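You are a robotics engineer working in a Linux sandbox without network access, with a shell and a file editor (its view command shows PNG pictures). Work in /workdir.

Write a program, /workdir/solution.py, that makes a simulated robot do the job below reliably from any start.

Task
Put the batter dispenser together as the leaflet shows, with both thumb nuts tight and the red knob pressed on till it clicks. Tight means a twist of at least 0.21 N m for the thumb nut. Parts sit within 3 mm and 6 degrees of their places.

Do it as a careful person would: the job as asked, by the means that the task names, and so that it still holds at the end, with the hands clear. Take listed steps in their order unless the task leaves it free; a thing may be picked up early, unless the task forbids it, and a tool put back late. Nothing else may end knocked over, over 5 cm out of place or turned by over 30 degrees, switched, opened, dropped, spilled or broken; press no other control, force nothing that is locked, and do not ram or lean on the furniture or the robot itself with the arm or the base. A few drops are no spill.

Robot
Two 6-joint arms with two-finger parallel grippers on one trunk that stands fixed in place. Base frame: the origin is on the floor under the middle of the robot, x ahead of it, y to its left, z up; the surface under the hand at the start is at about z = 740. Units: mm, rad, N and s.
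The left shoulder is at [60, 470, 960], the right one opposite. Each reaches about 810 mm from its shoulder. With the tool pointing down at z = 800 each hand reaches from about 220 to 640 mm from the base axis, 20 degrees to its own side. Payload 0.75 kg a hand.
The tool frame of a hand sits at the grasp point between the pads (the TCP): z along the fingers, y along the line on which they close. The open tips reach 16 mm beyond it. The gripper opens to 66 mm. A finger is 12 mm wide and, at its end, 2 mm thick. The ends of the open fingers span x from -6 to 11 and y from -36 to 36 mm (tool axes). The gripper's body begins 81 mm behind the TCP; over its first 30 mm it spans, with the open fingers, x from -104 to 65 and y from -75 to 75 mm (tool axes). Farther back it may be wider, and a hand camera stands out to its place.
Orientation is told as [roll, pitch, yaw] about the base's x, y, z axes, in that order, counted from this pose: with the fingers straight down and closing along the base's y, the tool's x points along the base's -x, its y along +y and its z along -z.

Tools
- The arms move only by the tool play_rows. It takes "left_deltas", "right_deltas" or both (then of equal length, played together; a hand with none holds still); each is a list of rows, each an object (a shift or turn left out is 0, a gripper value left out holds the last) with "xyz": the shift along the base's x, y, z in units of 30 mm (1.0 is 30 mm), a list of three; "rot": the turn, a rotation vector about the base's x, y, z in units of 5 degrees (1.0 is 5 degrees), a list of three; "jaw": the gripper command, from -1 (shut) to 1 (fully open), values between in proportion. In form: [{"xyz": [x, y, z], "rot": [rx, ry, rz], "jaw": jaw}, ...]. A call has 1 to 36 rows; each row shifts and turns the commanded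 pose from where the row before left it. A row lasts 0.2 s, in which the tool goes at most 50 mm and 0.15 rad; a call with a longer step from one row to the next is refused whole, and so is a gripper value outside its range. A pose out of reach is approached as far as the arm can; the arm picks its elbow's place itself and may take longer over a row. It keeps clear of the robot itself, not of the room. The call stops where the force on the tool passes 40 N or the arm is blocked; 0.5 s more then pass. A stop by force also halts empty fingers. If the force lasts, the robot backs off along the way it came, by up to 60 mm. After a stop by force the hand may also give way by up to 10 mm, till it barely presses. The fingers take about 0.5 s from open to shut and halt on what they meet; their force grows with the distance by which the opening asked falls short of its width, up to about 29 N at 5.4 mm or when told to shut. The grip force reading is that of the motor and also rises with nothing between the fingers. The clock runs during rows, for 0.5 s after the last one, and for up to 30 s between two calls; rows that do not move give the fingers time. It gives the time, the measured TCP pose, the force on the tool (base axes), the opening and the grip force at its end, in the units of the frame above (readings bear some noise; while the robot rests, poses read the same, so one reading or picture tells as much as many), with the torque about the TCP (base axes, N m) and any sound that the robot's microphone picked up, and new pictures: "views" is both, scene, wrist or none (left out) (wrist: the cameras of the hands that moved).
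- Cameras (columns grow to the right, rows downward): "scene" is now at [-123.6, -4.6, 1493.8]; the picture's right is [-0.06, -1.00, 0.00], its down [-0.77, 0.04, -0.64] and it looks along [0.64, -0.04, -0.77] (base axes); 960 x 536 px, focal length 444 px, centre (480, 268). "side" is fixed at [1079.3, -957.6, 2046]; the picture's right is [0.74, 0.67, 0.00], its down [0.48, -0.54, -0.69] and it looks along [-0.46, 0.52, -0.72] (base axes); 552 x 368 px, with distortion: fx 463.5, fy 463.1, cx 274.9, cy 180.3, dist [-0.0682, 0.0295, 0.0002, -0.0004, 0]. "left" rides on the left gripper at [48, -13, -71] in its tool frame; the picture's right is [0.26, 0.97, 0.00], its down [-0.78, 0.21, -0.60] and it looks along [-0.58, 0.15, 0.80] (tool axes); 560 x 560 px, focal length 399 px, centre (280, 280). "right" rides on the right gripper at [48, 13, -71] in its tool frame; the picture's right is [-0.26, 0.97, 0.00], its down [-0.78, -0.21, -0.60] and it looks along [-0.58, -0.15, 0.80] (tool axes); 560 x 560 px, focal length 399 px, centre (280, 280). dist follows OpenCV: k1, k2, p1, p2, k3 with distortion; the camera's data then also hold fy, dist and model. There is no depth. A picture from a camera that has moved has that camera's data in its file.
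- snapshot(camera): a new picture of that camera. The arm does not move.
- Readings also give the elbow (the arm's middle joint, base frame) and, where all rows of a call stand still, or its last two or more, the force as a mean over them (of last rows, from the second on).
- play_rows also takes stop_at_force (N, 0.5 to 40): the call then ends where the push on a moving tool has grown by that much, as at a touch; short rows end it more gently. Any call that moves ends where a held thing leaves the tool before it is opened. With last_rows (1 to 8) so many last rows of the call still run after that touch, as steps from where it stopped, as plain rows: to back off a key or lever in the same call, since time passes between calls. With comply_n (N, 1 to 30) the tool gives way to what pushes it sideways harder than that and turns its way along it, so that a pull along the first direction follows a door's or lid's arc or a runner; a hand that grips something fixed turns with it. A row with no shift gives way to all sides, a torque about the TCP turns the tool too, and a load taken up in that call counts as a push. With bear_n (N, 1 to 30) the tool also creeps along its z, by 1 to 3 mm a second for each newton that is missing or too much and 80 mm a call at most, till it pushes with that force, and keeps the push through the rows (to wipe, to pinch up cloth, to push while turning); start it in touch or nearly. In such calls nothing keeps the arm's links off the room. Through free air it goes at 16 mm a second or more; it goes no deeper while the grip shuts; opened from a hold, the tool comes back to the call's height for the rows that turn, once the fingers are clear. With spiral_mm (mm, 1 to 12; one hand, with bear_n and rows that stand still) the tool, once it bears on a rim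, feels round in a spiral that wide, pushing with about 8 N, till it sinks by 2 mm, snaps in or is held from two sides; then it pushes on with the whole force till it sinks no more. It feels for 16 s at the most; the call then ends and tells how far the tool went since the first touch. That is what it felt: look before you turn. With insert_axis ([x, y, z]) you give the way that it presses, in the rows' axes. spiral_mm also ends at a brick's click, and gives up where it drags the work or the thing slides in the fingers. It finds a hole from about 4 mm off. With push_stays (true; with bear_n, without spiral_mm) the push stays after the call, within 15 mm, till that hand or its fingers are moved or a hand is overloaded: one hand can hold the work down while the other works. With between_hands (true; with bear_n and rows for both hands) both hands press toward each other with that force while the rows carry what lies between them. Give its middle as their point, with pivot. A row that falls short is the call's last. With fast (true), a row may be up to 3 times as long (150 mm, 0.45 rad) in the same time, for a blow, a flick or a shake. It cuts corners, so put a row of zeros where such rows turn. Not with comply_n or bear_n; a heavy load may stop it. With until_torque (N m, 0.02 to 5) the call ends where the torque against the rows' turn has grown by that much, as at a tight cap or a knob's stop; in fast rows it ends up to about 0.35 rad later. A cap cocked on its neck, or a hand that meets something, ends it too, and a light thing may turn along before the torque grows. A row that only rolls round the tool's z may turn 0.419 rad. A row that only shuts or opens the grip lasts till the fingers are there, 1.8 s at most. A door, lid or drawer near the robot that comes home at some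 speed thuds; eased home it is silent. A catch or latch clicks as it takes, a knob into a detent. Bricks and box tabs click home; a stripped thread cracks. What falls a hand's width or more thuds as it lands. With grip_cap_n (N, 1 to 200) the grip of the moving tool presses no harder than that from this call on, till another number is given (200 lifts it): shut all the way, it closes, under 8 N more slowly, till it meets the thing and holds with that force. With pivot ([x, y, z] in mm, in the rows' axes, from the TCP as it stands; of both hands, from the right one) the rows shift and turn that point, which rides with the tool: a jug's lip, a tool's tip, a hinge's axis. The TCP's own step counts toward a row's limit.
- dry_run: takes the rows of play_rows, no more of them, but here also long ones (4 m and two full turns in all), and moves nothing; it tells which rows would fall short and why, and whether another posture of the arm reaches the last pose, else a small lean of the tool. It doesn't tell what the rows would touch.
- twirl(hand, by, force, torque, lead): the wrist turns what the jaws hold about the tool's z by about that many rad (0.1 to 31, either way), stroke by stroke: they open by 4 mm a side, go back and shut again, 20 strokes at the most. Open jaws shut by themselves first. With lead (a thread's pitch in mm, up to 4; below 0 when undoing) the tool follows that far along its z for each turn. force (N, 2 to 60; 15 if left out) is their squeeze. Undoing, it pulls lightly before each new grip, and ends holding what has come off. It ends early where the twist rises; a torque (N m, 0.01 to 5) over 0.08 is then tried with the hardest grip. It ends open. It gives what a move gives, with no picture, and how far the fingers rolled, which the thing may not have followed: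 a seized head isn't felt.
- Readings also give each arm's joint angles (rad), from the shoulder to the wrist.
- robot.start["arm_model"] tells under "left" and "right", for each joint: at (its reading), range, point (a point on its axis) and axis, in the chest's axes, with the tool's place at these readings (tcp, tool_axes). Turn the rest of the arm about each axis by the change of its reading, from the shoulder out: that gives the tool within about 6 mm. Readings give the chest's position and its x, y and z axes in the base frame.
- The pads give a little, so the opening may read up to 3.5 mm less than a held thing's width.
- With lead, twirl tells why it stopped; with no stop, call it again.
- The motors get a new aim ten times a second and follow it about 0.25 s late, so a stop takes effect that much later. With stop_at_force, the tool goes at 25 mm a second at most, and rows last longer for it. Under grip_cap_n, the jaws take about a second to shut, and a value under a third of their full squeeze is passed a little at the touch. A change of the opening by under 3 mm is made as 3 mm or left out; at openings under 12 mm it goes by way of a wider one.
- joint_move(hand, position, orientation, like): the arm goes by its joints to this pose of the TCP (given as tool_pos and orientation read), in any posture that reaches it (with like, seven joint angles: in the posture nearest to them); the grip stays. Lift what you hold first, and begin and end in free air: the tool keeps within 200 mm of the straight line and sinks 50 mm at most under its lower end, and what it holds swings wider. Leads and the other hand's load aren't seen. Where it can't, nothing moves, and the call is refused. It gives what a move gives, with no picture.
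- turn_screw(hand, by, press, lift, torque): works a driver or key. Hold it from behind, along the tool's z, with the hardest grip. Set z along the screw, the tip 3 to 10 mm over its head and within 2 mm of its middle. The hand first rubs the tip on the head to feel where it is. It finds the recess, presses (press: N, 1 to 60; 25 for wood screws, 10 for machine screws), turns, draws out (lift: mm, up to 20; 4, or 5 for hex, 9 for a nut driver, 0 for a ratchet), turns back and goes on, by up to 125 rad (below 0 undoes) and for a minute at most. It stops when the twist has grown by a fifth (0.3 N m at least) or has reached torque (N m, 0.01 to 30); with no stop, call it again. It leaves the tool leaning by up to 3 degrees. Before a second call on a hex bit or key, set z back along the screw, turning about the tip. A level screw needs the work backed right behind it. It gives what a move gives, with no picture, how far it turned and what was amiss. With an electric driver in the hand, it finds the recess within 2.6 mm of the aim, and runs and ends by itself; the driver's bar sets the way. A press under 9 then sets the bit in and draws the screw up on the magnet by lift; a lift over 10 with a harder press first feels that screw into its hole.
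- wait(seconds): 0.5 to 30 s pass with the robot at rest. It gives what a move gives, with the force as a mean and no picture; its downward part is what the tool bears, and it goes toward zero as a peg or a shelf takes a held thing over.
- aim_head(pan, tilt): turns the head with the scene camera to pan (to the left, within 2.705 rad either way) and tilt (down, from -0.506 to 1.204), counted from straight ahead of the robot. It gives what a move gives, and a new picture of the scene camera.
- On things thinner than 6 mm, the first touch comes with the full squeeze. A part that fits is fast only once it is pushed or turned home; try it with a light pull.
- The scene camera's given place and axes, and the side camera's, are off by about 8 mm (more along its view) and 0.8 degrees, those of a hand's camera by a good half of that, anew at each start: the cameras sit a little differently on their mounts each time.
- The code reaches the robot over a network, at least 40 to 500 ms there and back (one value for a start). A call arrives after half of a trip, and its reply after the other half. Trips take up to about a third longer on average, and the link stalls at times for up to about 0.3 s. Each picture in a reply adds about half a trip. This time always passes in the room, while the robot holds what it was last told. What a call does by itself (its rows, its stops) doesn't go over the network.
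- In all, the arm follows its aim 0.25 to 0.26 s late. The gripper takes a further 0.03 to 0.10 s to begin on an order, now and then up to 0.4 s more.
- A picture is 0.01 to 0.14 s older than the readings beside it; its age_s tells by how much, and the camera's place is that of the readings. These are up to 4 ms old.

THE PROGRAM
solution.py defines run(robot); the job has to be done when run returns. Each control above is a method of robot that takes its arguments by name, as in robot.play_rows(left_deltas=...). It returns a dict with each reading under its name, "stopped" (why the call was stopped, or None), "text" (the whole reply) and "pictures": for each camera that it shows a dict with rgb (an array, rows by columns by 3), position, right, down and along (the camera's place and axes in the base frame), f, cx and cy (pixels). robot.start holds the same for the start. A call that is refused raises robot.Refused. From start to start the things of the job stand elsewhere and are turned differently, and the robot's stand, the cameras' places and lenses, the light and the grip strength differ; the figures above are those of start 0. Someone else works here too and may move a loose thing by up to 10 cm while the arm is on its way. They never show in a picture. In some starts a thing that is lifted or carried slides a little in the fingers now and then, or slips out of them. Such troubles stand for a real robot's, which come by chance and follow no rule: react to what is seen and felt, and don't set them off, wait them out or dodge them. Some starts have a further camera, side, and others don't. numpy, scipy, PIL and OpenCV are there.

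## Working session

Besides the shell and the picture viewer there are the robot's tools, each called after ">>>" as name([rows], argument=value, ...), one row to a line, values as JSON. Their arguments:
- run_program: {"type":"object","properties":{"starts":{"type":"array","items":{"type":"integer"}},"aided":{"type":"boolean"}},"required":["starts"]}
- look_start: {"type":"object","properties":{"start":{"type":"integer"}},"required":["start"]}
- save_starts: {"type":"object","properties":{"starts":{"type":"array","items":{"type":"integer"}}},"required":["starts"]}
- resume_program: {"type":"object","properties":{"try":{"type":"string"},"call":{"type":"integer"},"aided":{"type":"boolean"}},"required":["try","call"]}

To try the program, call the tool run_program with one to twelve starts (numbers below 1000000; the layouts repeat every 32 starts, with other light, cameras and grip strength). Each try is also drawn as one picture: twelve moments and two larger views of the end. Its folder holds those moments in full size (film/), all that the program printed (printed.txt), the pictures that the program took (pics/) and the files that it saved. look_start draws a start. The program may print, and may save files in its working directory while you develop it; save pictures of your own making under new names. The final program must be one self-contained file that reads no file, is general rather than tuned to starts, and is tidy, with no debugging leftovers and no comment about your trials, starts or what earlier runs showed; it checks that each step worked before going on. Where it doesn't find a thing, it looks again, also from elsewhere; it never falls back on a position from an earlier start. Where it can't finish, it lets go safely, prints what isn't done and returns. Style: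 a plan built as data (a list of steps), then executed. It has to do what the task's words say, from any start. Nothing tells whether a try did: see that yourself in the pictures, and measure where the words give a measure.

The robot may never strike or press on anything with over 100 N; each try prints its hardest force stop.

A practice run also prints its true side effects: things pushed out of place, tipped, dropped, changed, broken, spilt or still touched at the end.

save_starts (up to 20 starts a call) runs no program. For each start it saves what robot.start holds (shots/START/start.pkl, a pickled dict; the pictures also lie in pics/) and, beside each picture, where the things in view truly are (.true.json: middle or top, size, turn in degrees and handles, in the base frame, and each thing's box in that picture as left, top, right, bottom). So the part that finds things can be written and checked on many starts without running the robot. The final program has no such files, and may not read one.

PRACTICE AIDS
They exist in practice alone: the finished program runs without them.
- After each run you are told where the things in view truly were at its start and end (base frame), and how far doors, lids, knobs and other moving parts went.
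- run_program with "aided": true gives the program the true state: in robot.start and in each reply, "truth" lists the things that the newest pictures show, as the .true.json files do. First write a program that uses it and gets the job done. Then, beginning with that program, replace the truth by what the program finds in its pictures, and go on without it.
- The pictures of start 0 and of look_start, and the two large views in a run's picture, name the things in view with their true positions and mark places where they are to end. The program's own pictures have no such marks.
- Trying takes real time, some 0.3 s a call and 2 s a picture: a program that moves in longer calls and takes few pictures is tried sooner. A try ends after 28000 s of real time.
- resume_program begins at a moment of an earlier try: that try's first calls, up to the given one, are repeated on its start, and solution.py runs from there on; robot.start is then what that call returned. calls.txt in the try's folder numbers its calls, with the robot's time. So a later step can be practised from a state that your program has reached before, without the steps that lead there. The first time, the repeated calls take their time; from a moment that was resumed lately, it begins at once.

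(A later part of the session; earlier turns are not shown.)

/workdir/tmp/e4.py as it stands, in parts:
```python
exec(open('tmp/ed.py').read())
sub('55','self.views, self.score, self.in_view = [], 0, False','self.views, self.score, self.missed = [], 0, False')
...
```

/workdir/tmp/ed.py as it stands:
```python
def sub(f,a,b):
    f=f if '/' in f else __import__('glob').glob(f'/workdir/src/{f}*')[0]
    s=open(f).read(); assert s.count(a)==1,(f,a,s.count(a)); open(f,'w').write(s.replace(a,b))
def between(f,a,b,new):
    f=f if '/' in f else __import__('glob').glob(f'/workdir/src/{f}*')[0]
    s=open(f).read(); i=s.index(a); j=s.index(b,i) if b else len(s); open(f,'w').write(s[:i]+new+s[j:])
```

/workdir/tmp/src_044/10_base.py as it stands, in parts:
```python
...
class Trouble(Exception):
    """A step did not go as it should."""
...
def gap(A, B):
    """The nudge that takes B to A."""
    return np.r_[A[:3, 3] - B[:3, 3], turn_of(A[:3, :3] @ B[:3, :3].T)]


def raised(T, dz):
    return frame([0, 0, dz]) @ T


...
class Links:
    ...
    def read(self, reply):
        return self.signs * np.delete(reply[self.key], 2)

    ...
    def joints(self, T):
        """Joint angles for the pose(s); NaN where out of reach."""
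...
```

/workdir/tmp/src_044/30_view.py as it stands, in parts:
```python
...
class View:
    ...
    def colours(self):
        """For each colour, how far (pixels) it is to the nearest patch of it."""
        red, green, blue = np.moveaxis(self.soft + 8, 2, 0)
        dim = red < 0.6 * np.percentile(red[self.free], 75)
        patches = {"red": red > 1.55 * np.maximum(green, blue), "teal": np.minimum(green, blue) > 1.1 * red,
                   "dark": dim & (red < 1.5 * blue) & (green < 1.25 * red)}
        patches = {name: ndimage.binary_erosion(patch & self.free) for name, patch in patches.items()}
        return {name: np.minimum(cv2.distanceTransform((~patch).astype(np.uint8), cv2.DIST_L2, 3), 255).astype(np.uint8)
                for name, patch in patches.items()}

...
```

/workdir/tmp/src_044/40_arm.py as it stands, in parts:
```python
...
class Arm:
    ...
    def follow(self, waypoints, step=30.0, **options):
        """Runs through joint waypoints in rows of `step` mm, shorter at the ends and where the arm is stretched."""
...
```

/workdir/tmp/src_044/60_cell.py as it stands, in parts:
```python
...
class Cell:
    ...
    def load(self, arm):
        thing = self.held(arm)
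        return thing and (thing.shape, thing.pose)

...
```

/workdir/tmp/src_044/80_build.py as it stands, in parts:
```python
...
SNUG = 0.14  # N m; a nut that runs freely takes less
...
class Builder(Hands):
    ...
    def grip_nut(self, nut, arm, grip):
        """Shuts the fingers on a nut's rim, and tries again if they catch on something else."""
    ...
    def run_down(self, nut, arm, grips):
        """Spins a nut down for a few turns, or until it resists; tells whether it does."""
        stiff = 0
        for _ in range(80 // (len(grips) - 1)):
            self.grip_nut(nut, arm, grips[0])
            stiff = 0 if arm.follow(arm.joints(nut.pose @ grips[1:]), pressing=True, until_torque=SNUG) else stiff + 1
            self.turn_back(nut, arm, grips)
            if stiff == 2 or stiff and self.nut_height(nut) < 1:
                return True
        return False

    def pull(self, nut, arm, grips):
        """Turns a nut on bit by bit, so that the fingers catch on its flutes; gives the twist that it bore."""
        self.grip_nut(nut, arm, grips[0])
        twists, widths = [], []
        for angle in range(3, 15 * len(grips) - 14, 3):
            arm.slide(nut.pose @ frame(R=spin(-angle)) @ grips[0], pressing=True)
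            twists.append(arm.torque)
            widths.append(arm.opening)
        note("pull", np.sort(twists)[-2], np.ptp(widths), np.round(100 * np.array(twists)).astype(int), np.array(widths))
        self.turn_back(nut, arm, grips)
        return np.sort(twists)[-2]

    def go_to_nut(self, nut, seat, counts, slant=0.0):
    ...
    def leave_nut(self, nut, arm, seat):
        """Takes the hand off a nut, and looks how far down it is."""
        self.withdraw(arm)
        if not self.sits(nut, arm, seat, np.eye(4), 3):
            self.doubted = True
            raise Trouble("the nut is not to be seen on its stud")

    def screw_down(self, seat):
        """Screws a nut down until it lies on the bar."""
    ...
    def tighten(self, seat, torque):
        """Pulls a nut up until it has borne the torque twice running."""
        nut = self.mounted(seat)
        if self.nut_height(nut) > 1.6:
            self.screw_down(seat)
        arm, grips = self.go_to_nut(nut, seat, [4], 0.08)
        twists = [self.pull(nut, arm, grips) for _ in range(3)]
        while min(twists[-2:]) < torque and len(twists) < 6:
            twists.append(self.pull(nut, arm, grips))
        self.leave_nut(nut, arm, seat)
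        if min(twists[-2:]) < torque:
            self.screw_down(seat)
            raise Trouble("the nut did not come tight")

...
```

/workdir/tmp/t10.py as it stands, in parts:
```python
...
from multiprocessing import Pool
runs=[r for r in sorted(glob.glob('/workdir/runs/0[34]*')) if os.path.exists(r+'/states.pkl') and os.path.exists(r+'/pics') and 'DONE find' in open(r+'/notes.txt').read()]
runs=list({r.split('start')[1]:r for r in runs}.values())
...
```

```bash
cd /workdir; ls runs | tail -40 | tr '\n' ' '; python3 - <<'E'
s=open('tmp/t10.py').read()
s=s.replace("glob.glob('/workdir/runs/0[34]*')) if ","glob.glob('/workdir/runs/04*')) if os.path.exists(r+'/notes.txt') and ").replace("Pool(8)","Pool(2)")
open('tmp/t10.py','w').write(s)
E
timeout 560 python3 tmp/t10.py
```

```text
037_start201 037_start202 037_start203 037_start204 037_start205 037_start207 037_start208 037_start209 037_start211 037_start212 037_start215 038_start82 039_start82 040_start82 041_start121 041_start202 041_start37 041_start48 041_start52 041_start53 041_start59 041_start60 041_start62 041_start63 041_start78 041_start87 042_start78 043_start78 044_start32 044_start33 044_start34 044_start38 044_start40 044_start45 044_start50 044_start52 044_start53 044_start59 044_start60 044_start78 41_start121 1.04,0.92 1.11,0.91 old:1.0/11 wb1.3:1.0/13 wb1.45:1.0/14 none:1.0/19 teal:1.0/7 tealwb:1.0/11 red:1.0/1 redwb:1.0/1
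41_start202 1.02,0.98 1.01,0.98 old:1.0/17 wb1.3:1.0/18 wb1.45:1.0/19 none:1.0/23 teal:0.9/7 tealwb:0.9/7 red:1.0/0 redwb:1.0/0
041_start37 1.00,0.98 0.98,0.99 old:1.0/15 wb1.3:1.0/17 wb1.45:1.0/18 none:1.0/22 teal:1.0/7 tealwb:1.0/11 red:1.0/1 redwb:1.0/1
041_start48 1.00,0.97 1.08,0.94 old:1.0/13 wb1.3:1.0/15 wb1.45:1.0/16 none:1.0/20 teal:1.0/6 tealwb:1.0/10 red:1.0/1 redwb:1.0/1
044_start52 1.00,0.95 1.04,0.91 old:1.0/15 wb1.3:1.0/17 wb1.45:1.0/18 none:1.0/22 teal:0.9/6 tealwb:0.9/9 red:1.0/1 redwb:1.0/0
044_start53 1.05,0.96 1.13,0.87 old:1.0/11 wb1.3:1.0/13 wb1.45:1.0/14 none:1.0/19 teal:1.0/7 tealwb:1.0/11 red:1.0/1 redwb:1.0/1
044_start59 0.98,0.94 1.07,0.90 old:1.0/11 wb1.3:1.0/13 wb1.45:1.0/13 none:1.0/18 teal:1.0/6 tealwb:1.0/10 red:1.0/1 redwb:1.0/1
044_start60 1.01,0.97 1.02,0.98 old:1.0/13 wb1.3:1.0/14 wb1.45:1.0/15 none:1.0/20 teal:1.0/7 tealwb:1.0/8 red:0.9/1 redwb:0.9/1
041_start62 1.02,0.97 1.00,0.98 old:1.0/13 wb1.3:1.0/13 wb1.45:1.0/14 none:1.0/19 red:1.0/1 redwb:1.0/1 teal:0.9/7 tealwb:1.0/7
041_start63 1.02,0.94 1.20,0.86 old:1.0/12 wb1.3:1.0/14 wb1.45:1.0/15 none:1.0/20 teal:0.8/5 tealwb:1.0/10 red:1.0/1 redwb:1.0/0
044_start78 1.04,0.96 1.17,0.91 old:1.0/16 wb1.3:1.0/18 wb1.45:1.0/19 none:1.0/24 teal:1.0/6 tealwb:1.0/11 red:1.0/1 redwb:1.0/0
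041_start87 1.03,0.98 1.08,0.92 old:1.0/12 wb1.3:1.0/13 wb1.45:1.0/14 none:1.0/18 red:1.0/1 teal:0.9/6 redwb:1.0/1 tealwb:0.9/7
044_start32 1.06,0.95 1.03,0.94 old:1.0/12 wb1.3:1.0/13 wb1.45:1.0/14 none:1.0/19 red:1.0/1 teal:0.9/7 redwb:1.0/0 tealwb:0.9/10
044_start33 1.05,0.96 1.07,0.97 old:1.0/12 wb1.3:1.0/13 wb1.45:1.0/14 none:1.0/20 teal:1.0/8 tealwb:1.0/11 red:0.9/1 redwb:0.9/0
044_start34 1.04,0.92 1.13,0.89 old:1.0/14 wb1.3:1.0/16 wb1.45:1.0/17 none:1.0/21 red:0.9/1 teal:0.8/5 redwb:0.9/0 tealwb:1.0/10
044_start38 0.72,1.00 1.06,0.97 old:0.1/11 wb1.3:1.0/15 wb1.45:1.0/16 none:1.0/22 teal:1.0/43 tealwb:0.9/10 red:1.0/0 redwb:1.0/1
044_start40 1.04,0.97 1.03,0.96 old:1.0/12 wb1.3:1.0/13 wb1.45:1.0/14 none:1.0/19 red:0.9/1 redwb:0.9/0 teal:1.0/7 tealwb:1.0/7
044_start45 1.05,0.96 1.11,0.93 old:1.0/14 wb1.3:1.0/16 wb1.45:1.0/17 none:1.0/21 teal:0.9/5 tealwb:0.9/9 red:0.9/1 redwb:0.9/0
044_start50 1.01,0.97 1.10,0.92 old:1.0/12 wb1.3:1.0/13 wb1.45:1.0/14 none:1.0/20 teal:1.0/8 tealwb:1.0/13 red:1.0/1 redwb:1.0/0
```

```bash
cd /workdir; grep -n "colour" src/*.py; cat src/32_fit.py | sed -n 130,206p
```

```text
src/20_shape.py:6:    def __init__(self, colour=None):
src/20_shape.py:7:        self.colour = colour
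src/20_shape.py:55:        both, (dx, dy, dz) = Shape(self.colour), offset
src/30_view.py:97:    def colours(self):
src/30_view.py:98:        """For each colour, how far (pixels) it is to the nearest patch of it."""
src/32_fit.py:166:    if shape.colour:
src/32_fit.py:167:        tinted = np.array([pick_pixels(view.colours[shape.colour], view.project(middles)) for view in views]) < 9 * sizes


def judge(guess, views, others=()):
    """Scores a guess by the share of its visible outline that the pictures bear out."""
    sights = [Sight(view, guess, 400, others) for view in views]
    guess.seen = sum(len(sight.points) for sight in sights)
    guess.score = sum(sight.matches(guess.pose, 1.5) for sight in sights) / (guess.seen + 10)
    return guess.score


def fit(guess, views, others=()):
    """Finds the pose that fits the pictures best: by a narrowing random search, then polished."""
    rng, best, plain = np.random.default_rng(0), np.zeros((1, 6)), copy(guess)
    for width, slack in [(1, 6), (0.5, 4), (0.3, 3), (0.15, 2), (0.08, 1.5)]:
        sights = [Sight(view, guess, 90, others) for view in views]
        x = np.vstack([best, best[rng.integers(len(best), size=700)] + width * guess.spread * rng.normal(size=(700, 6))])
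        poses = guess.nudged(guess.first, x)
        score = sum(s.matches(poses, slack) for s in sights) / (sum(len(s.points) for s in sights) + 1)
        order = np.argsort(0.004 * ((x / guess.spread) ** 2).sum(1) - score)
        best, guess.pose = x[order[:10]], poses[order[0]]
    for start in (guess, plain):
        polish([start], views, others)
        judge(start, views, others)
    if plain.merit >= guess.merit:
        vars(guess).update(vars(plain))
    return guess


def scan(shape, rests, spots, views, others, slack):
    """How well the shape fits, to within `slack` mm, in each of its `rests` (rows) at each of the spots (columns)."""
    hits, seen = np.zeros((2, len(rests), len(spots)))
    middles = spots + np.mean(carry(rests, shape.middle), 0)
    tiles = np.unique(spots[:, :2] // 110, axis=0, return_inverse=True)[1].ravel()
    clear = np.array([view.sees(middles, others) for view in views])
    sizes = np.array([view.f / norm(middles - view.eye, axis=1) for view in views]) * clear
    clear &= sizes >= np.sort(sizes, 0)[-6:][0]
    if shape.colour:
        tinted = np.array([pick_pixels(view.colours[shape.colour], view.project(middles)) for view in views]) < 9 * sizes
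        clear &= (tinted & clear).sum(0) > 0.6 * clear.sum(0)
    for view, visible, size in zip(views, clear, sizes):
        for tile, (k, rest) in product(np.unique(tiles[visible]), enumerate(rests)):
            here = visible & (tiles == tile)
            pose = frame(spots[here].mean(0)) @ rest
            points, ways = shape.outline(carry(inverse(pose), view.eye), shape.length / 70)
            along = view.project(carry(pose, points + 0.1 * ways)) - view.project(carry(pose, points))
            at = view.project(spots[here][:, None] + carry(rest, points))
            shown, far = view.shows(at), view.edge_distance(at, along[:, ::-1] * [-1, 1]) / size[here][:, None]
            hits[k, here] += (shown * np.exp(-0.5 * (far / slack) ** 2)).sum(1)
            seen[k, here] += shown.sum(1)
    return hits / (seen + 15)


def sweep(shape, pose, shifts, views):
    """Of the shifts of a large shape from `pose`, the one that fits the pictures best, as a pose."""
    points, ways = shape.outline(carry(inverse(pose), [0, 0, 3000]), 14)
    hits, seen = np.zeros((2, len(shifts)))
    for view in views:
        at = view.project(shifts[:, None] + carry(pose, points))
        along = view.project(shifts[:, None] + carry(pose, points + 0.1 * ways)) - at
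        shown = view.shows(at)
        hits += (shown * np.exp(-0.5 * (view.edge_distance(at, along[..., ::-1] * [-1, 1]) / 4) ** 2)).sum(1)
        seen += shown.sum(1)
    return frame(shifts[(hits / (seen + 15)).argmax()]) @ pose


def ribbed(guess, views):
    """Whether the views show edges across a shape's axis over much of its length, as a coil has."""
    axis = carry(guess.pose, np.linspace(0.3, 1.7, 20)[:, None] * guess.shape.middle)
    lines = [view.project(axis) for view in views]
    far = [view.edge_distance(at, 0 * at + at[-1] - at[0]) * norm(view.eye - axis[0]) / view.f for view, at in zip(views, lines)]
    return np.mean(np.less(far, 2)) > 0.22


def best_views(views, guess, others, count):
    """The few views that show the most of a guess, and the largest."""
    sizes = [len(Sight(view, guess, 60, others).points) / norm(view.eye - guess.pose[:3, 3]) ** 1.5 for view in views]
    return [views[i] for i in np.argsort(sizes)[::-1][:count] if sizes[i] > 0]
```

```bash
cd /workdir; python3 - <<'E'
exec(open('tmp/ed.py').read())
sub('30','''        red, green, blue = np.moveaxis(self.soft + 8, 2, 0)
''','''        tones = self.soft + 8
        red, green, blue = np.moveaxis(tones / np.percentile(tones[self.free], 85, axis=0), 2, 0)
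''')
sub('30','(green < 1.25 * red)','(green < 1.45 * red)')
E
grep -h "turn \|stroke\|sits nut\|TROUBLE" runs/044_start32/notes.txt | head -70 | cut -c1-150
```

```text
[435] sits nut True [-0.36 -0.14  0.7   0.45  0.1  -0.02]
[444] sits nut True [ 0.21 -0.5  -0.28  0.06 -0.42 -0.06]
[444] stroke left 9 20.0
[454] turn 119.95 2.48 0.03 
[474] TROUBLE the fingers missed the nut
[553] sits nut True [-0.36 -0.13 -1.01 -0.69  1.05  0.01]
[557] sits nut True [-0.4  -0.05 -0.45  0.28 -0.5  -0.03]
[557] stroke left 9 20.0
[565] turn 120.01 4.07 -0.05 
[572] turn 119.91 1.83 -0.07 
[579] turn 120.03 2.82 0.02 
[586] turn 119.88 3.53 -0.08 
[592] turn 119.76 3.76 -0.01 
[599] turn 120.07 4.04 -0.08 
[605] turn 120.11 1.2 0.01 
[610] turn 120.12 3.51 -0.04 
[616] turn 120.16 2.28 -0.04 
[621] turn 120.28 2.27 -0.04 
[630] sits nut True [-0.79  0.   -3.66 -0.38 -0.82  0.01]
[630] stroke left 9 20.0
[636] turn 120.43 1.89 -0.07 
[643] turn 120.2 2.28 -0.07 
[650] turn 120.2 2.28 -0.09 
[658] turn 120.23 2.04 -0.07 
[663] turn 119.91 4.28 -0.01 
[670] turn 120.28 1.89 -0.07 
[675] turn 120.32 3.13 -0.03 
[680] turn 119.98 2.33 -0.03 
[685] turn 16.14 1.19 0.04 stopped in row 5 (left hand): the torque grew by the amount 
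[691] sits nut True [-0.18 -0.09 -6.49  0.29 -0.35 -0.03]
[726] sits nut True [-0.36 -0.86 -0.82  0.5  -0.03 -0.2 ]
[734] sits nut True [-0.84 -1.23 -0.2  -1.34 -0.23  0.02]
[734] stroke right 9 30.0
[742] turn 120.12 0.33 0.03 
[747] turn 120.05 1.67 0.02 
[754] turn 120.03 1.27 -0.08 
[761] turn 120.0 1.74 -0.03 
[766] turn 119.93 3.0 -0.03 
[772] turn 119.9 2.06 -0.08 
[777] turn 119.86 2.06 -0.09 
[782] turn 119.89 1.03 0.01 
[789] turn 120.28 1.37 -0.14 
[794] turn 120.41 1.87 -0.05 
[802] sits nut True [-0.92 -0.97 -3.56 -1.28 -0.06  0.02]
[802] stroke right 9 30.0
[808] turn 120.25 0.17 -0.02 
[816] turn 119.93 0.5 -0.0 
[823] turn 120.3 1.21 -0.11 
[829] turn 120.59 0.79 -0.09 
[837] turn 120.31 2.92 -0.1 
[845] turn 120.62 0.93 -0.1 
[850] turn 119.92 0.96 -0.07 
[855] turn 120.09 0.78 -0.02 
[862] turn 31.94 2.84 -0.15 stopped in row 8 (right hand): the torque grew by the amount
[871] sits nut True [-0.54 -0.29 -6.23  0.27 -0.69  0.05]
[871] stroke right 4 20.0
[891] turn 42.93 2.8 0.27 
[910] turn 42.4 1.23 0.38 
[929] turn 42.51 0.6 0.41 
[935] sits nut True [-0.95 -0.04 -6.35  1.07  1.05  0.06]
[935] stroke left 4 10.0
[955] turn 43.03 2.34 0.31 
[976] turn 42.67 2.95 0.32 
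[995] turn 42.6 1.68 0.3 
[1001] sits nut True [-0.14 -0.22 -6.23 -1.39 -0.61  0.05]
[1001] stroke right 4 20.0
[1021] turn 42.72 1.74 0.37 
[1040] turn 43.38 1.73 0.23 
[1059] turn 43.75 1.49 0.13 
[1067] sits nut True [-0.57 -0.16 -6.57  0.27  0.06  0.05]
```

```bash
cd /workdir; cat tmp/t8.py; python3 tmp/t8.py 'runs/044_*' | cut -c1-220 | head -60; cat tmp/t1.py
```

```text
import pickle,numpy as np,glob,sys,re
for r in sorted(glob.glob(sys.argv[1])):
    L=pickle.load(open(f'{r}/log.pkl','rb')); N=[]; txt=open(f'{r}/notes.txt').read()
    marks={}
    for m in re.finditer(r'\[(\d+)\] (stroke \w+ 4 (\S+)|pull (\S+) (\S+)|DONE screw)',txt):
        if m[3]: marks[int(m[1])+1]=f'|{m[2][7]}{float(m[3]):.0f}'
        elif m[4]: marks[int(m[1])+1]=f':{float(m[4])*100:.0f}/{float(m[5])*10:.0f}'
    for i,d in enumerate(L):
        for t in d.get('truth') or []:
            if 'nut' in t['name'] and 905<t['centre'][2]<923 and t['tilt']<10:
                p=np.array(t['centre'][:2]); n=next((n for n in N if np.linalg.norm(n['p']-p)<40),None)
                post=[u for u in d['truth'] if 'post' in u['name'] and np.linalg.norm(np.array(u['centre'][:2])-p)<20]
                if n is None: n=dict(p=p,y=t['yaw'],tot=0,zs={},at=[],post=post and post[0]['yaw']); N.append(n)
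                if post and n['post']!=[]: n['tot']+=(post[0]['yaw']-n['post']+45)%90-45
                if post: n['post']=post[0]['yaw']
                n['tot']+=(n['y']-t['yaw']+90)%360-90; n['y']=t['yaw']; n['p']=p; n['zs'].setdefault(t['centre'][2],int(n['tot']))
        if i in marks and N:
            m=marks[i]
            if m[0]=='|': head=m; continue
            h='left' if head[1]=='l' else 'right'; n=min(N,key=lambda n:np.linalg.norm(np.array(d[h+'_tool_pos'][:2])-n['p']))
            if head!=n.get('head') or n.get('last',0)<i-30: n['at'].append(head)
            n['head']=head; n['last']=i; n['at'].append(f"{int(n['tot'])-2160}{m}")
    F=np.median([d[h+'_finger_force'] for d in L for h in('left','right') if d['kw'].get('grip_cap_n')==28 and h+'_deltas' in d['kw']])
    for n in N:
        if n['at']: print(r[-2:],f'F{F:.0f}','z',n['zs'].get(920),' '.join(n['at']))
32 F26 z 391 |l10 68:46/6 75:44/6 80:36/6 |l10 83:40/6 87:39/6 95:52/6
32 F26 z 356 |r20 32:48/6 37:48/6 41:42/6 |r20 44:40/6 47:47/6 51:47/6
33 F26 z 357 |l10 31:35/8 36:41/8 41:42/8 |l10 46:47/8 51:47/8 57:47/6
33 F26 z 357 |r0 50:44/8 55:43/8 61:50/8 |r0 67:40/8 71:43/8 78:56/8
34 F25 z 359 |r40 32:40/8 36:37/4 40:44/8 |r40 42:35/8 45:31/8 47:41/8
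34 F25 z 324 |l20 -134:5/0 -89:9/0 -47:7/0 -4:12/0 24:37/8 30:41/8 |l20 35:37/8 39:41/8 43:39/4
38 F27 z 356 |l10 32:35/6 44:41/6 49:43/6 |l10 55:42/6 60:42/6 63:37/6
38 F27 z 356 |r0 29:44/6 33:47/6 35:45/6 |r0 39:45/6 41:45/6 43:35/6
40 F26 z 354 |l20 31:45/8 36:39/5 40:44/8 |l20 43:37/8 47:41/8 53:48/5
40 F26 z 358 |r0 40:48/8 43:47/8 45:41/8 |r0 48:37/8 51:34/8 55:51/5
45 F26 z 358 |l10 27:42/3 36:45/7 40:40/7 |l10 44:34/7 48:41/7 55:49/3
45 F26 z 355 |r10 20:36/4 32:46/7 37:46/7 |r10 41:45/7 44:42/7 48:56/3
50 F26 z 478 |l0 70:41/8 78:46/8 83:39/8 |l0 87:44/8 95:48/8 101:55/5
50 F26 z 357 |r0 42:45/8 46:45/8 50:46/8 |r0 53:41/8 57:40/8 62:52/5
52 F26 z 360 |r30 29:41/8 33:38/8 46:40/8 |r30 52:39/8 58:46/8 63:51/8
52 F26 z 357 |r0 42:42/8 47:33/11 53:43/8 |r0 59:44/8 64:45/8 70:49/5
53 F24 z 356 |l0 24:40/7 30:36/7 35:40/7 |l0 38:39/7 44:41/7 50:41/7
53 F24 z 358 |l10 30:45/7 33:42/7 37:38/7 |l10 40:46/7 42:44/7 45:42/7
59 F26 z 358 |r40 46:35/7 51:32/7 56:34/7 |r40 59:36/11 64:39/7 71:42/3
59 F26 z 354 |r10 31:49/7 35:44/7 38:46/7 |r10 43:39/7 47:46/7 52:57/3
60 F26 z 357 |r10 39:47/5 43:49/5 46:43/5 |r10 49:40/5 53:41/5 56:40/5
60 F26 z 358 |r0 27:43/5 32:40/5 38:40/5 |r0 42:40/5 47:47/5 51:42/5
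78 F26 z 478 |l20 87:39/8 90:35/8 91:30/8 |l20 93:30/8 95:33/8 98:38/6
78 F26 z 359 |l10 25:40/8 28:34/8 32:30/8 |l10 36:35/8 40:36/8 44:44/6
import pickle,sys,numpy as np,glob
exec(''.join(open(f).read() for f in sorted(glob.glob('/workdir/src/[1-5]*.py'))))
np.set_printoptions(suppress=True,precision=1,linewidth=200)
r,lo,hi,h=sys.argv[1],int(sys.argv[2]),int(sys.argv[3]),sys.argv[4]
L=pickle.load(open(f'runs/{r}/log.pkl','rb')); S,SH=pickle.load(open(f'runs/{r}/states.pkl','rb'))
k=HANDS.index(h); lk=Links(L[0],h)
for i in range(lo,hi):
    d=L[i]; st=[s for s in S if s[0]<=i][-1]; err,stand=st[1][k]
    root=stand@nudge(frame(lk.shoulder),err[12:])@frame(-lk.shoulder); T=root@lk.pose(lk.read(d)+np.radians(err[:6]))
    pad=carry(T,PAD); nuts=[p for n,_,p,a in st[2] if n=='nut']; nut=min(nuts,key=lambda p:norm(p[:3,3]-pad))
    tr=[t for t in d.get('truth') or [] if 'nut' in t['name'] and t['centre'][2]>900]; b=[t for t in d.get('truth') or [] if t['name']=='dispenser base']
    rows=d['kw'].get(h+'_deltas') or [{}]
    print(i,len(rows),rows[0].get('jaw',''),d['kw'].get('until_torque',''),'w',d[h+'_gripper_width'],'pad-nut',pad-nut[:3,3],'y',np.round(T[:2,1],2),'true',[(t['centre'],t['yaw']) for t in tr],[t['yaw'] for t in b],'F',np.array(d[h+'_force']))
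```

```bash
cd /workdir; grep -n "tones" src/30_view.py | head; python3 tmp/t1.py 044_start32 444 462 left | cut -c1-230; python3 tmp/t1.py 044_start32 557 580 left | cut -c1-230
```

```text
99:        tones = self.soft + 8
100:        red, green, blue = np.moveaxis(tones / np.percentile(tones[self.free], 85, axis=0), 2, 0)
142:        tones = sum(cv2.remap(soft, (line + a * along).astype(np.float32), None, cv2.INTER_CUBIC,
144:        slope = np.sqrt(((tones[:, 2:] - tones[:, :-2]) ** 2).mean(2))
146:        contrast = middle / (tones[:, 2:-2].mean(2) + 25)
444 1   w 36.6 pad-nut [-0.6  3.3 55.6] y [0.8 0.6] true [([424.0, 30.0, 921.0], 105.0)] [127.0] F [ 1.7 -2.8 -0.8]
445 1   w 36.6 pad-nut [-0.6  3.3 56.8] y [0.8 0.6] true [([424.0, 30.0, 921.0], 105.0)] [127.0] F [ 2.9 -2.1 -0.2]
446 1   w 36.6 pad-nut [-0.6  3.9 56.7] y [0.8 0.6] true [([424.0, 30.0, 921.0], 105.0)] [127.0] F [ 1.5 -2.1 -0.3]
447 18 0.33333333333333326  w 43.6 pad-nut [-9.1 -1.1 42.9] y [-0.1  1. ] true [([424.0, 30.0, 921.0], 105.0)] [127.0] F [  8.6 -14.9   1.2]
448 1   w 43.6 pad-nut [-9.5 -0.9 43. ] y [-0.1  1. ] true [([424.0, 30.0, 921.0], 105.0)] [127.0] F [  8.6 -14.9   1.2]
449 9   w 43.6 pad-nut [-2.4 -0.1 17.2] y [-0.1  1. ] true [([424.0, 30.0, 921.0], 105.0)] [127.0] F [ 0.5 -3.   0.2]
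450 5   w 43.6 pad-nut [-2.4 -1.6 16.2] y [-0.1  1. ] true [([424.0, 30.0, 921.0], 105.0)] [127.0] F [-5.7  9.1 -3.1]
451 5   w 43.6 pad-nut [-1.1 -1.6 15.7] y [-0.1  1. ] true [([424.0, 30.0, 921.0], 105.0)] [127.0] F [  8.4 -12.4   2.4]
452 5   w 43.6 pad-nut [-1.7 -0.2 12. ] y [-0.1  1. ] true [([424.0, 30.0, 921.0], 105.0)] [127.0] F [  6.9 -12.7   0.6]
453 7 -1.0  w 26.4 pad-nut [-1.7 -0.2 12. ] y [-0.1  1. ] true [([423.0, 32.0, 922.0], 109.0)] [127.0] F [ 5.1 -8.4  0. ]
454 28  0.14 w 26.4 pad-nut [ 1.2  2.2 15.6] y [ 0.9 -0.4] true [([424.0, 32.0, 925.0], -11.0)] [127.0] F [ 1.5 -2.3 -0.2]
455 3 0.33333333333333326  w 44.4 pad-nut [ 1.2  2.2 16. ] y [ 0.9 -0.4] true [] [127.0] F [-5.3  5.4 -3.2]
456 28   w 44.4 pad-nut [ 1.  -0.3 16.6] y [-0.1  1. ] true [] [127.0] F [ 5.6 -9.8  1.4]
457 5   w 44.4 pad-nut [-0.7  1.9 13.2] y [-0.1  1. ] true [] [127.0] F [ 1.3 -3.3 -0.3]
458 5   w 44.4 pad-nut [-1.6 -0.1 15. ] y [-0.1  1. ] true [] [127.0] F [-4.6  6.7 -3.7]
459 7 -1.0  w 0.0 pad-nut [-1.6  0.1 15.3] y [-0.1  1. ] true [] [127.0] F [-5.3  9.2 -2.3]
460 3 0.33333333333333326  w 43.6 pad-nut [-1.5  0.2 15.4] y [-0.1  1. ] true [] [127.0] F [-4.8  9.  -2.3]
461 9   w 43.6 pad-nut [-12.4  -1.1  41.8] y [-0.1  1. ] true [] [127.0] F [-1.6  3.8 -3.5]
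557 1   w 36.8 pad-nut [19.4 47.6  7.6] y [ 0.9 -0.4] true [([423.0, 31.0, 921.0], 72.0)] [127.0] F [-2.   0.  -0.9]
558 1   w 36.8 pad-nut [19.9 47.4  8.9] y [ 0.9 -0.4] true [([423.0, 31.0, 921.0], 72.0)] [127.0] F [-0.4 -0.1 -1.4]
559 23 0.33333333333333326  w 43.8 pad-nut [-17.1 270.9 222.1] y [0.7 0.4] true [([423.0, 31.0, 921.0], 72.0)] [127.0] F [-0.1 -0.9  0.1]
560 22 0.33333333333333326  w 43.8 pad-nut [-10.7   1.2  43.3] y [-0.1  1. ] true [([423.0, 31.0, 921.0], 72.0)] [127.0] F [ 1.1 -2.   0.7]
561 1   w 43.8 pad-nut [-10.1  -1.4  44.1] y [-0.1  1. ] true [([423.0, 31.0, 921.0], 72.0)] [127.0] F [ 1.1 -2.   0.7]
562 9   w 43.8 pad-nut [-0.8 -2.6 15. ] y [-0.1  1. ] true [([423.0, 31.0, 921.0], 72.0)] [127.0] F [ 3.6 -8.7  2.5]
563 5   w 43.8 pad-nut [ 0.1 -0.7 13.9] y [-0.1  1. ] true [([423.0, 31.0, 921.0], 72.0)] [127.0] F [  8.1 -14.    0.9]
564 7 -1.0  w 26.8 pad-nut [-0.2 -0.3 13.2] y [-0.1  1. ] true [([423.0, 32.0, 921.0], 72.0)] [127.0] F [ 4.4 -7.3  0.8]
565 28  0.14 w 26.8 pad-nut [ 1.4  3.9 13.5] y [ 0.9 -0.4] true [([423.0, 34.0, 921.0], -48.0)] [127.0] F [-8.2  8.5 -1. ]
566 3 0.33333333333333326  w 43.9 pad-nut [ 0.4  2.9 14. ] y [ 0.9 -0.4] true [([423.0, 31.0, 921.0], -47.0)] [127.0] F [-1.3  0.3 -1.3]
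567 28   w 43.9 pad-nut [-1.4  1.4 16.6] y [-0.1  1. ] true [([423.0, 31.0, 921.0], -47.0)] [127.0] F [ 1.8 -2.   1. ]
568 1   w 43.9 pad-nut [-1.3  1.1 17.6] y [-0.1  1. ] true [([423.0, 31.0, 921.0], -47.0)] [127.0] F [ 1.8 -2.   1. ]
569 5   w 43.9 pad-nut [-2.  -0.9 16.1] y [-0.1  1. ] true [([423.0, 31.0, 921.0], -47.0)] [127.0] F [-5.3  9.9 -2.6]
570 5   w 43.9 pad-nut [-1.6 -0.9 15.6] y [-0.1  1. ] true [([423.0, 31.0, 921.0], -47.0)] [127.0] F [ 1.9 -3.5  0.5]
571 7 -1.0  w 26.8 pad-nut [-1.8 -0.3 14.9] y [-0.1  1. ] true [([423.0, 32.0, 921.0], -48.0)] [127.0] F [ 2.2 -4.6  1.2]
572 28  0.14 w 26.8 pad-nut [ 1.1  1.5 13.7] y [ 0.9 -0.4] true [([423.0, 31.0, 921.0], -167.0)] [127.0] F [-1.5  1.5  0.7]
573 3 0.33333333333333326  w 43.8 pad-nut [ 1.2  1.4 13.7] y [ 0.9 -0.4] true [([423.0, 31.0, 921.0], -167.0)] [127.0] F [ 2.1 -2.6  1. ]
574 28   w 43.8 pad-nut [-0.1  0.8 14.4] y [-0.1  1. ] true [([423.0, 31.0, 921.0], -167.0)] [127.0] F [-5.8  9.3 -3. ]
575 5   w 43.8 pad-nut [-1.5 -1.6 12.4] y [-0.1  1. ] true [([423.0, 31.0, 921.0], -167.0)] [127.0] F [  6.6 -12.1   1.9]
576 5   w 43.8 pad-nut [-0.9 -0.2 11.7] y [-0.1  1. ] true [([423.0, 31.0, 921.0], -167.0)] [127.0] F [  8.6 -13.3   2.4]
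577 5   w 43.8 pad-nut [-2.  -0.  13.7] y [-0.1  1. ] true [([423.0, 31.0, 921.0], -167.0)] [127.0] F [ 3.1 -4.8 -1.2]
578 7 -1.0  w 26.8 pad-nut [-2.  -0.  13.7] y [-0.1  1. ] true [([422.0, 33.0, 921.0], -166.0)] [127.0] F [ 4.  -7.7 -0.5]
579 28  0.14 w 26.8 pad-nut [ 2.6  1.1 14. ] y [ 0.9 -0.4] true [([424.0, 31.0, 920.0], 75.0)] [127.0] F [ 12.2 -12.6   4.5]
```

```bash
cd /workdir; python3 - <<'E'
exec(open('tmp/ed.py').read())
sub('80','''            stiff = 0 if arm.follow(arm.joints(nut.pose @ grips[1:]), pressing=True, until_torque=SNUG) else stiff + 1
''','''            borne_down = raised(nut.pose, min(gap(arm.tool, nut.pose @ grips[0])[2], 0) - 1.5)
            stiff = 0 if arm.follow(arm.joints(borne_down @ grips[1:]), pressing=True, until_torque=SNUG) else stiff + 1
''')
between('80','    def pull(','        self.grip_nut(nut, arm, grips[0])\n        twists','''    def pull(self, nut, arm, grips, torque):
        """Turns a nut on bit by bit; tells whether it bore the torque, so that the fingers rode over its flutes."""
''')
sub('80','''        return np.sort(twists)[-2]
''','''        return sorted(twists)[-2] >= torque and np.ptp(widths) > 0.15
''')
sub('80','''"""Pulls a nut up until it has borne the torque twice running."""''','''"""Pulls a nut up until it has borne the torque five times."""''')
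between('80','        twists = [self.pull(','            self.screw_down(seat)\n            raise Trouble("the nut did not come tight")','''        borne = []
        while sum(borne) < 5 and len(borne) < 11:
            borne.append(self.pull(nut, arm, grips, torque))
        self.leave_nut(nut, arm, seat)
        if sum(borne) < 5:
''')
E
grep -n "pull" dev/stub.py dev/tail.py; cat tmp/endtruth.py; cat dev/tail.py
```

```text
dev/stub.py:25:        tgt=[t for t in C.things if t.pose is not None and t.arm is None and norm(t.centre-arm.tool[:3,3])<t.shape.radius+30] if fn in('grip_nut','run_down','pull','press','turn_back') else []
dev/stub.py:46:_pull=Builder.pull; Builder.pull=lambda *a:0.3+0*_pull(*a)
import pickle,glob,sys,numpy as np
np.set_printoptions(suppress=True,precision=1,linewidth=200)
for r in sorted(glob.glob(sys.argv[1])):
    try: L=pickle.load(open(r+'/log.pkl','rb'))
    except Exception as e: continue
    last={}
    for i,d in enumerate(L):
        for t in d.get('truth') or []: last[t['name']]=(i,t)
    if 'portion ring' not in last: continue
    b=np.array(last['dispenser base'][1]['centre'][:2])
    print(r[-8:],len(L),*[f"{n.split()[-1]} {np.array(last[n][1]['centre'])-[*b,0]} t{last[n][1]['tilt']}" for n in ('valve rod','coil spring','portion ring','drip catcher') if n in last])


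import os, pickle, time, traceback, resource
np.set_printoptions(suppress=True,precision=2,linewidth=200)
START=int(os.getcwd().split('start')[-1].split('_')[0])
class Logged:
    def __init__(s,robot):
        s.robot=robot; s.Refused=robot.Refused; s.start=dict(robot.start); s.log=[]; s.count={}; s.keep(s.start,'start',{})
    def keep(s,r,name,kw):
        d={k:v for k,v in {**(s.log[-1] if name=='snapshot' else {}),**r}.items() if k!='pictures'}; d['control']=name; d['kw']=kw
        for c in r.get('pictures') or {}: s.count[c]=s.count.get(c,-1)+1
        d['pictures']={c:{k:(s.count[c] if k=='rgb' else v) for k,v in p.items()} for c,p in (r.get('pictures') or {}).items()}
        s.log.append(d)
    def __getattr__(s,name):
        def call(**kw):
            r=getattr(s.robot,name)(**kw); s.keep(r,name,kw); return r
        return call
def yaw_of(T):
    return np.degrees(np.arctan2(T[1, 0], T[0, 0]))
def show(T): return np.r_[T[:3,3],yaw_of(T),tilt_of(T)]
_run=run
def run(robot):
    global LOG,NOTES
    LOG=Logged(robot); NOTES=open('notes.txt','w',buffering=1)
    try: globals().get('experiment',_run)(LOG)
    except Exception: print(traceback.format_exc()[-1200:])
    finally:
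        pickle.dump(LOG.log,open('log.pkl','wb')); pickle.dump((STATES,{k:vars(s) for k,s in SHAPES.items()}),open('states.pkl','wb'))
        print('calls',len(LOG.log)-1,'cpu',round(time.process_time()),'MB',resource.getrusage(0).ru_maxrss//1024,'heard',CELLS[-1].bench.sounds)
STATES=[]; SHAPES={}; CELLS=[]
_init=Cell.__init__
def _hook(s,robot): _init(s,robot); CELLS.append(s)
Cell.__init__=_hook
def note(*w):
    print(f'[{len(LOG.log)-1}]',*[np.round(x,2) if isinstance(x,(float,np.floating)) else x for x in w],file=NOTES)
    c=CELLS[-1]
    for t in c.things: SHAPES.setdefault(id(t.shape),t.shape)
    STATES.append((len(LOG.log)-1,[(a.error.copy(),a.stand.copy()) for a in c.arms],[(t.name,id(t.shape),t.pose.copy(),t.arm and t.arm.name) for t in c.things if t.pose is not None]))
def tell(*names,cam='scene'):
    for t in LOG.snapshot(camera=cam).get('truth',[]):
        if any(n in t['name'] for n in names): note('   TRUE',t['name'],t['centre'],t['yaw'],t['tilt'],t['foot_top_z'])

def tip_rod(c,far,angle):
    rod=c.named('rod'); tip=carry(rod.pose,ROD_TIP); way=spin(angle)[:,0]; shift=frame(way*(far+10)-13*UP)
    Ts=np.array([frame(tip-9*UP-16*way,pointing(h,l))@frame([-4,0,-16]) for h in (angle+90,angle-90) for l in (0,15,30)])
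    costs=np.array([c.strain(a,Ts,0,c.clutter(),15,20)+c.strain(a,frame(way*(far+10))@Ts,0,c.clutter(without=[t for t in c.things if t.host]),15,20) for a in c.arms])
    arm,T=c.arms[costs.min(1).argmin()],Ts[costs.min(0).argmin()]; c.park(arm.other); c.park(arm); arm.grip(0); c.travel(arm,raised(T,25),0); arm.slide(T,6); arm.settle(T,1,2)
    arm.slide(shift@T,3); arm.slide(raised(arm.tool,40),6); c.park(arm); tell('valve rod')
def restore(robot,run,call):
    L=pickle.load(open(f'/workdir/runs/{run}/log.pkl','rb')); S,SH=pickle.load(open(f'/workdir/runs/{run}/states.pkl','rb'))
    robot.start={**L[0],**robot.start,'pictures':{h:robot.snapshot(camera=h)['pictures'][h] for h in HANDS}}
    c=Builder(robot)
    st=[s for s in S if s[0]<=call][-1]
    for a,(e,stand) in zip(c.arms,st[1]): a.error,a.stand=e,stand
    for n,k,p,a in st[2]:
        t=Thing(n); t.pose=p; c.things.append(t)
        if n=='base': t.shape=Shape.__new__(Shape); vars(t.shape).update(SH[k])
        if a: t.arm=c.arms[HANDS.index(a)]
    base=c.named('base')
    for t in c.things:
        if t is not base and not t.arm and t.pose[2,3]>790: t.host=base if t.name in('rod','nut') else c.named('rod')
    y=float([l for l in open(f'/workdir/runs/{run}/notes.txt') if '] leaflet' in l][-1].split()[-1])
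    c.fixtures=fixture_points(y-214); c.backdrop=[(LEAFLET,frame([0,y,0])@LEAFLET_POSE)]
    return c
```

```bash
cd /workdir; cat > tmp/t11.py <<'E'
import pickle,numpy as np,glob,sys,re,os
for r in sorted(glob.glob(sys.argv[1])):
    if not os.path.exists(r+'/log.pkl'): continue
    L=pickle.load(open(f'{r}/log.pkl','rb')); txt=open(f'{r}/notes.txt').read()
    out=[]
    for lab in ['put the spring','put the red','lay the bar','tighten the first','press']:
        m=re.search(r'\[(\d+)\] DONE '+lab,txt)
        if not m: continue
        T={}
        for d in L[:int(m[1])+1]:
            for t in d.get('truth') or []: T[t['name']]=t
        g=lambda k:next(t for n,t in T.items() if k in n)
        b=np.array(g('base')['centre'][:2])
        f=lambda k:'%+d%+d'%tuple(np.array(g(k)['centre'][:2])-b)
        out.append(f"rod{f('rod')}/{g('rod')['tilt']:.0f} sp{f('spring')}"+(f" ri{f('ring')}" if lab!='put the spring' else ''))
    print(r[-3:],' | '.join(out))
print(list(T))
E
python3 tmp/t11.py 'runs/04[14]_*'
```

```text
121 rod+0+1/0 sp-1+1 | rod+0+1/0 sp-1+1 ri-1+1 | rod+0+1/0 sp+0+1 ri+0+1 | rod+0+0/0 sp+1-1 ri+1-1 | rod+0+0/0 sp+1-1 ri+1-1
202 rod-1+0/0 sp-1+0 | rod-1+0/0 sp-1+0 ri-1+0 | rod-1+0/0 sp-1+0 ri-1+0 | rod+0+1/0 sp+0+1 ri+0+1 | rod-1+1/0 sp-1+1 ri-1+1
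t37 rod+0+0/0 sp+0+0 | rod+0+0/0 sp+0+0 ri+0+0 | rod+0+0/0 sp+1-1 ri+1-1 | rod-1+1/0 sp-1+2 ri-1+2 | rod-1+1/0 sp+0+2 ri+0+2
t48 rod+1+1/0 sp+1+0 | rod+1+1/0 sp+1+0 ri+1+0 | rod+1+1/0 sp+1+0 ri+1+0 | rod+2+0/0 sp+1+0 ri+1+0 | rod+1+0/0 sp+2+0 ri+2+0
t52 rod+1+2/0 sp+2+1 | rod+1+2/0 sp+2+2 ri+2+2 | rod+1+2/0 sp+2+2 ri+2+2 | rod+0+0/0 sp+0+0 ri+0+0 | rod+0-1/0 sp+0-1 ri+0-1
t53 rod+0+0/0 sp+0+0 | rod+0+0/0 sp+0+0 ri+0+0 | rod+0+0/0 sp+0-1 ri+0-1 | rod+0+0/0 sp+0+0 ri+0+0 | rod+0+0/0 sp+0-1 ri+0-1
t59 rod-1-1/0 sp-2-2 | rod-1-1/0 sp-1-1 ri-1-1 | rod+0+0/0 sp-1+0 ri-1+0 | rod+0+0/0 sp-1-1 ri-1-1 | rod-1+0/0 sp-2+0 ri-2+0
t60 rod-1-1/0 sp-1-1 | rod-1-1/0 sp-1-1 ri-1-1 | rod-1-1/0 sp-1-1 ri-1-1 | rod+0+0/0 sp+1+1 ri+1+1
t62 rod+0+0/0 sp+0+1 | rod+0+0/0 sp+0+1 ri+0+1 | rod+0+0/0 sp+0+0 ri+0+0 | rod-1+0/0 sp-1+1 ri-1+1 | rod-1+0/0 sp-1+0 ri-1+0
t63 rod-1+0/0 sp-1-1 | rod-1+0/0 sp-2-1 ri-2-1 | rod-1+0/0 sp-1+0 ri-1+0 | rod+0+1/0 sp+0+2 ri+0+2 | rod-1+1/0 sp-1+1 ri-1+1
t78 rod+0+1/0 sp+0+0 | rod+0+1/0 sp+0+0 ri+0+0 | rod+0+0/0 sp+0+0 ri+0+0 | rod-1+0/0 sp+0+0 ri+0+0 | rod-1+1/0 sp-1+0 ri-1+0
t87 rod+0+0/0 sp-1+0 | rod+0+0/0 sp-1+0 ri-1+0 | rod+0+0/0 sp+0+0 ri+0+0 | rod+1+1/0 sp+0+1 ri+0+1 | rod+1+1/0 sp+1+1 ri+1+1
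t32 rod+2+0/0 sp+2-1 | rod+2+0/0 sp+2-1 ri+2-1 | rod+1+0/0 sp+2-1 ri+2-1 | rod+0+0/0 sp-1+0 ri-1+0 | rod+0+0/0 sp-1+1 ri-1+1
t33 rod+0-1/0 sp+0-2 | rod+0-1/0 sp+0-2 ri+0-2 | rod+0-1/0 sp+0-2 ri+0-2 | rod+1+1/0 sp+2+1 ri+2+1 | rod+1+1/0 sp+2+1 ri+2+1
t34 rod+1+0/0 sp+1+0 | rod+1+0/0 sp+1+0 ri+1+0 | rod+1+0/0 sp+1+0 ri+1+0 | rod+0+0/0 sp+0+0 ri+0+0 | rod+0+0/0 sp+0+0 ri+0+0
t38 rod+0+0/0 sp-1+0 | rod+0+0/0 sp-1-1 ri-1-1 | rod+0+0/0 sp-1-1 ri-1-1 | rod+1+0/0 sp+1-1 ri+1-1 | rod+1+0/0 sp+1-1 ri+1-1
t40 rod+0-1/0 sp-1-1 | rod+0-1/0 sp-1-1 ri-1-1 | rod+0+0/0 sp-1+0 ri-1+0 | rod+1-1/0 sp+0-1 ri+0-1 | rod+1-1/0 sp+0-1 ri+0-1
t45 rod+1-1/0 sp+1-1 | rod+1-1/0 sp+1-1 ri+1-1 | rod+1-1/0 sp+1-1 ri+1-1 | rod+0+1/0 sp+1+2 ri+1+2 | rod+0+0/0 sp+1+1 ri+1+1
t50 rod+1+1/0 sp+1+1 | rod+0+1/0 sp+0+1 ri+0+1 | rod+1+1/0 sp+0+0 ri+0+0 | rod+0+1/0 sp+1+1 ri+1+1 | rod+1+1/0 sp+1+1 ri+1+1
t52 rod-1+0/0 sp-1+0 | rod-1+0/0 sp-1+0 ri-1+0 | rod+0+0/0 sp-1+0 ri-1+0 | rod+0+0/0 sp+1-1 ri+1-1 | rod+1-1/0 sp+1-1 ri+1-1
t53 rod-1+0/0 sp-1-1 | rod-1-1/0 sp-1-2 ri-1-2 | rod-1-1/0 sp-1-1 ri-1-1 | rod+0+0/0 sp+0-1 ri+0-1 | rod+0+0/0 sp+0-1 ri+0-1
t59 rod+0+0/0 sp+0+0 | rod+0+0/0 sp+0+0 ri+0+0 | rod+0+0/0 sp+0+0 ri+0+0 | rod-2+0/0 sp-2+0 ri-2+0 | rod-1+0/0 sp-1+1 ri-1+1
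t60 rod+0-1/0 sp+0+0 | rod+0-1/0 sp+0+0 ri+0+0 | rod+1-1/0 sp+0+0 ri+0+0 | rod+0-1/0 sp+1-1 ri+1-1 | rod+0-1/0 sp+0-1 ri+0-1
t78 rod-1-1/0 sp-1-1 | rod-1-1/0 sp-1-1 ri-1-1 | rod-1-1/0 sp-1-2 ri-1-2 | rod-1+1/0 sp-1+1 ri-1+1 | rod-1+1/0 sp-1+1 ri-1+1
['dispenser base', 'drip catcher', 'square post', 'batter funnel', 'valve rod', 'coil spring', 'bridge bar', 'thumb nut', 'lift knob', 'upper globe half', 'batter dispenser leaflet', 'number ball', 'hand wheel', 'portion ring', 'draw globe base', 'draw globe leaflet']
```

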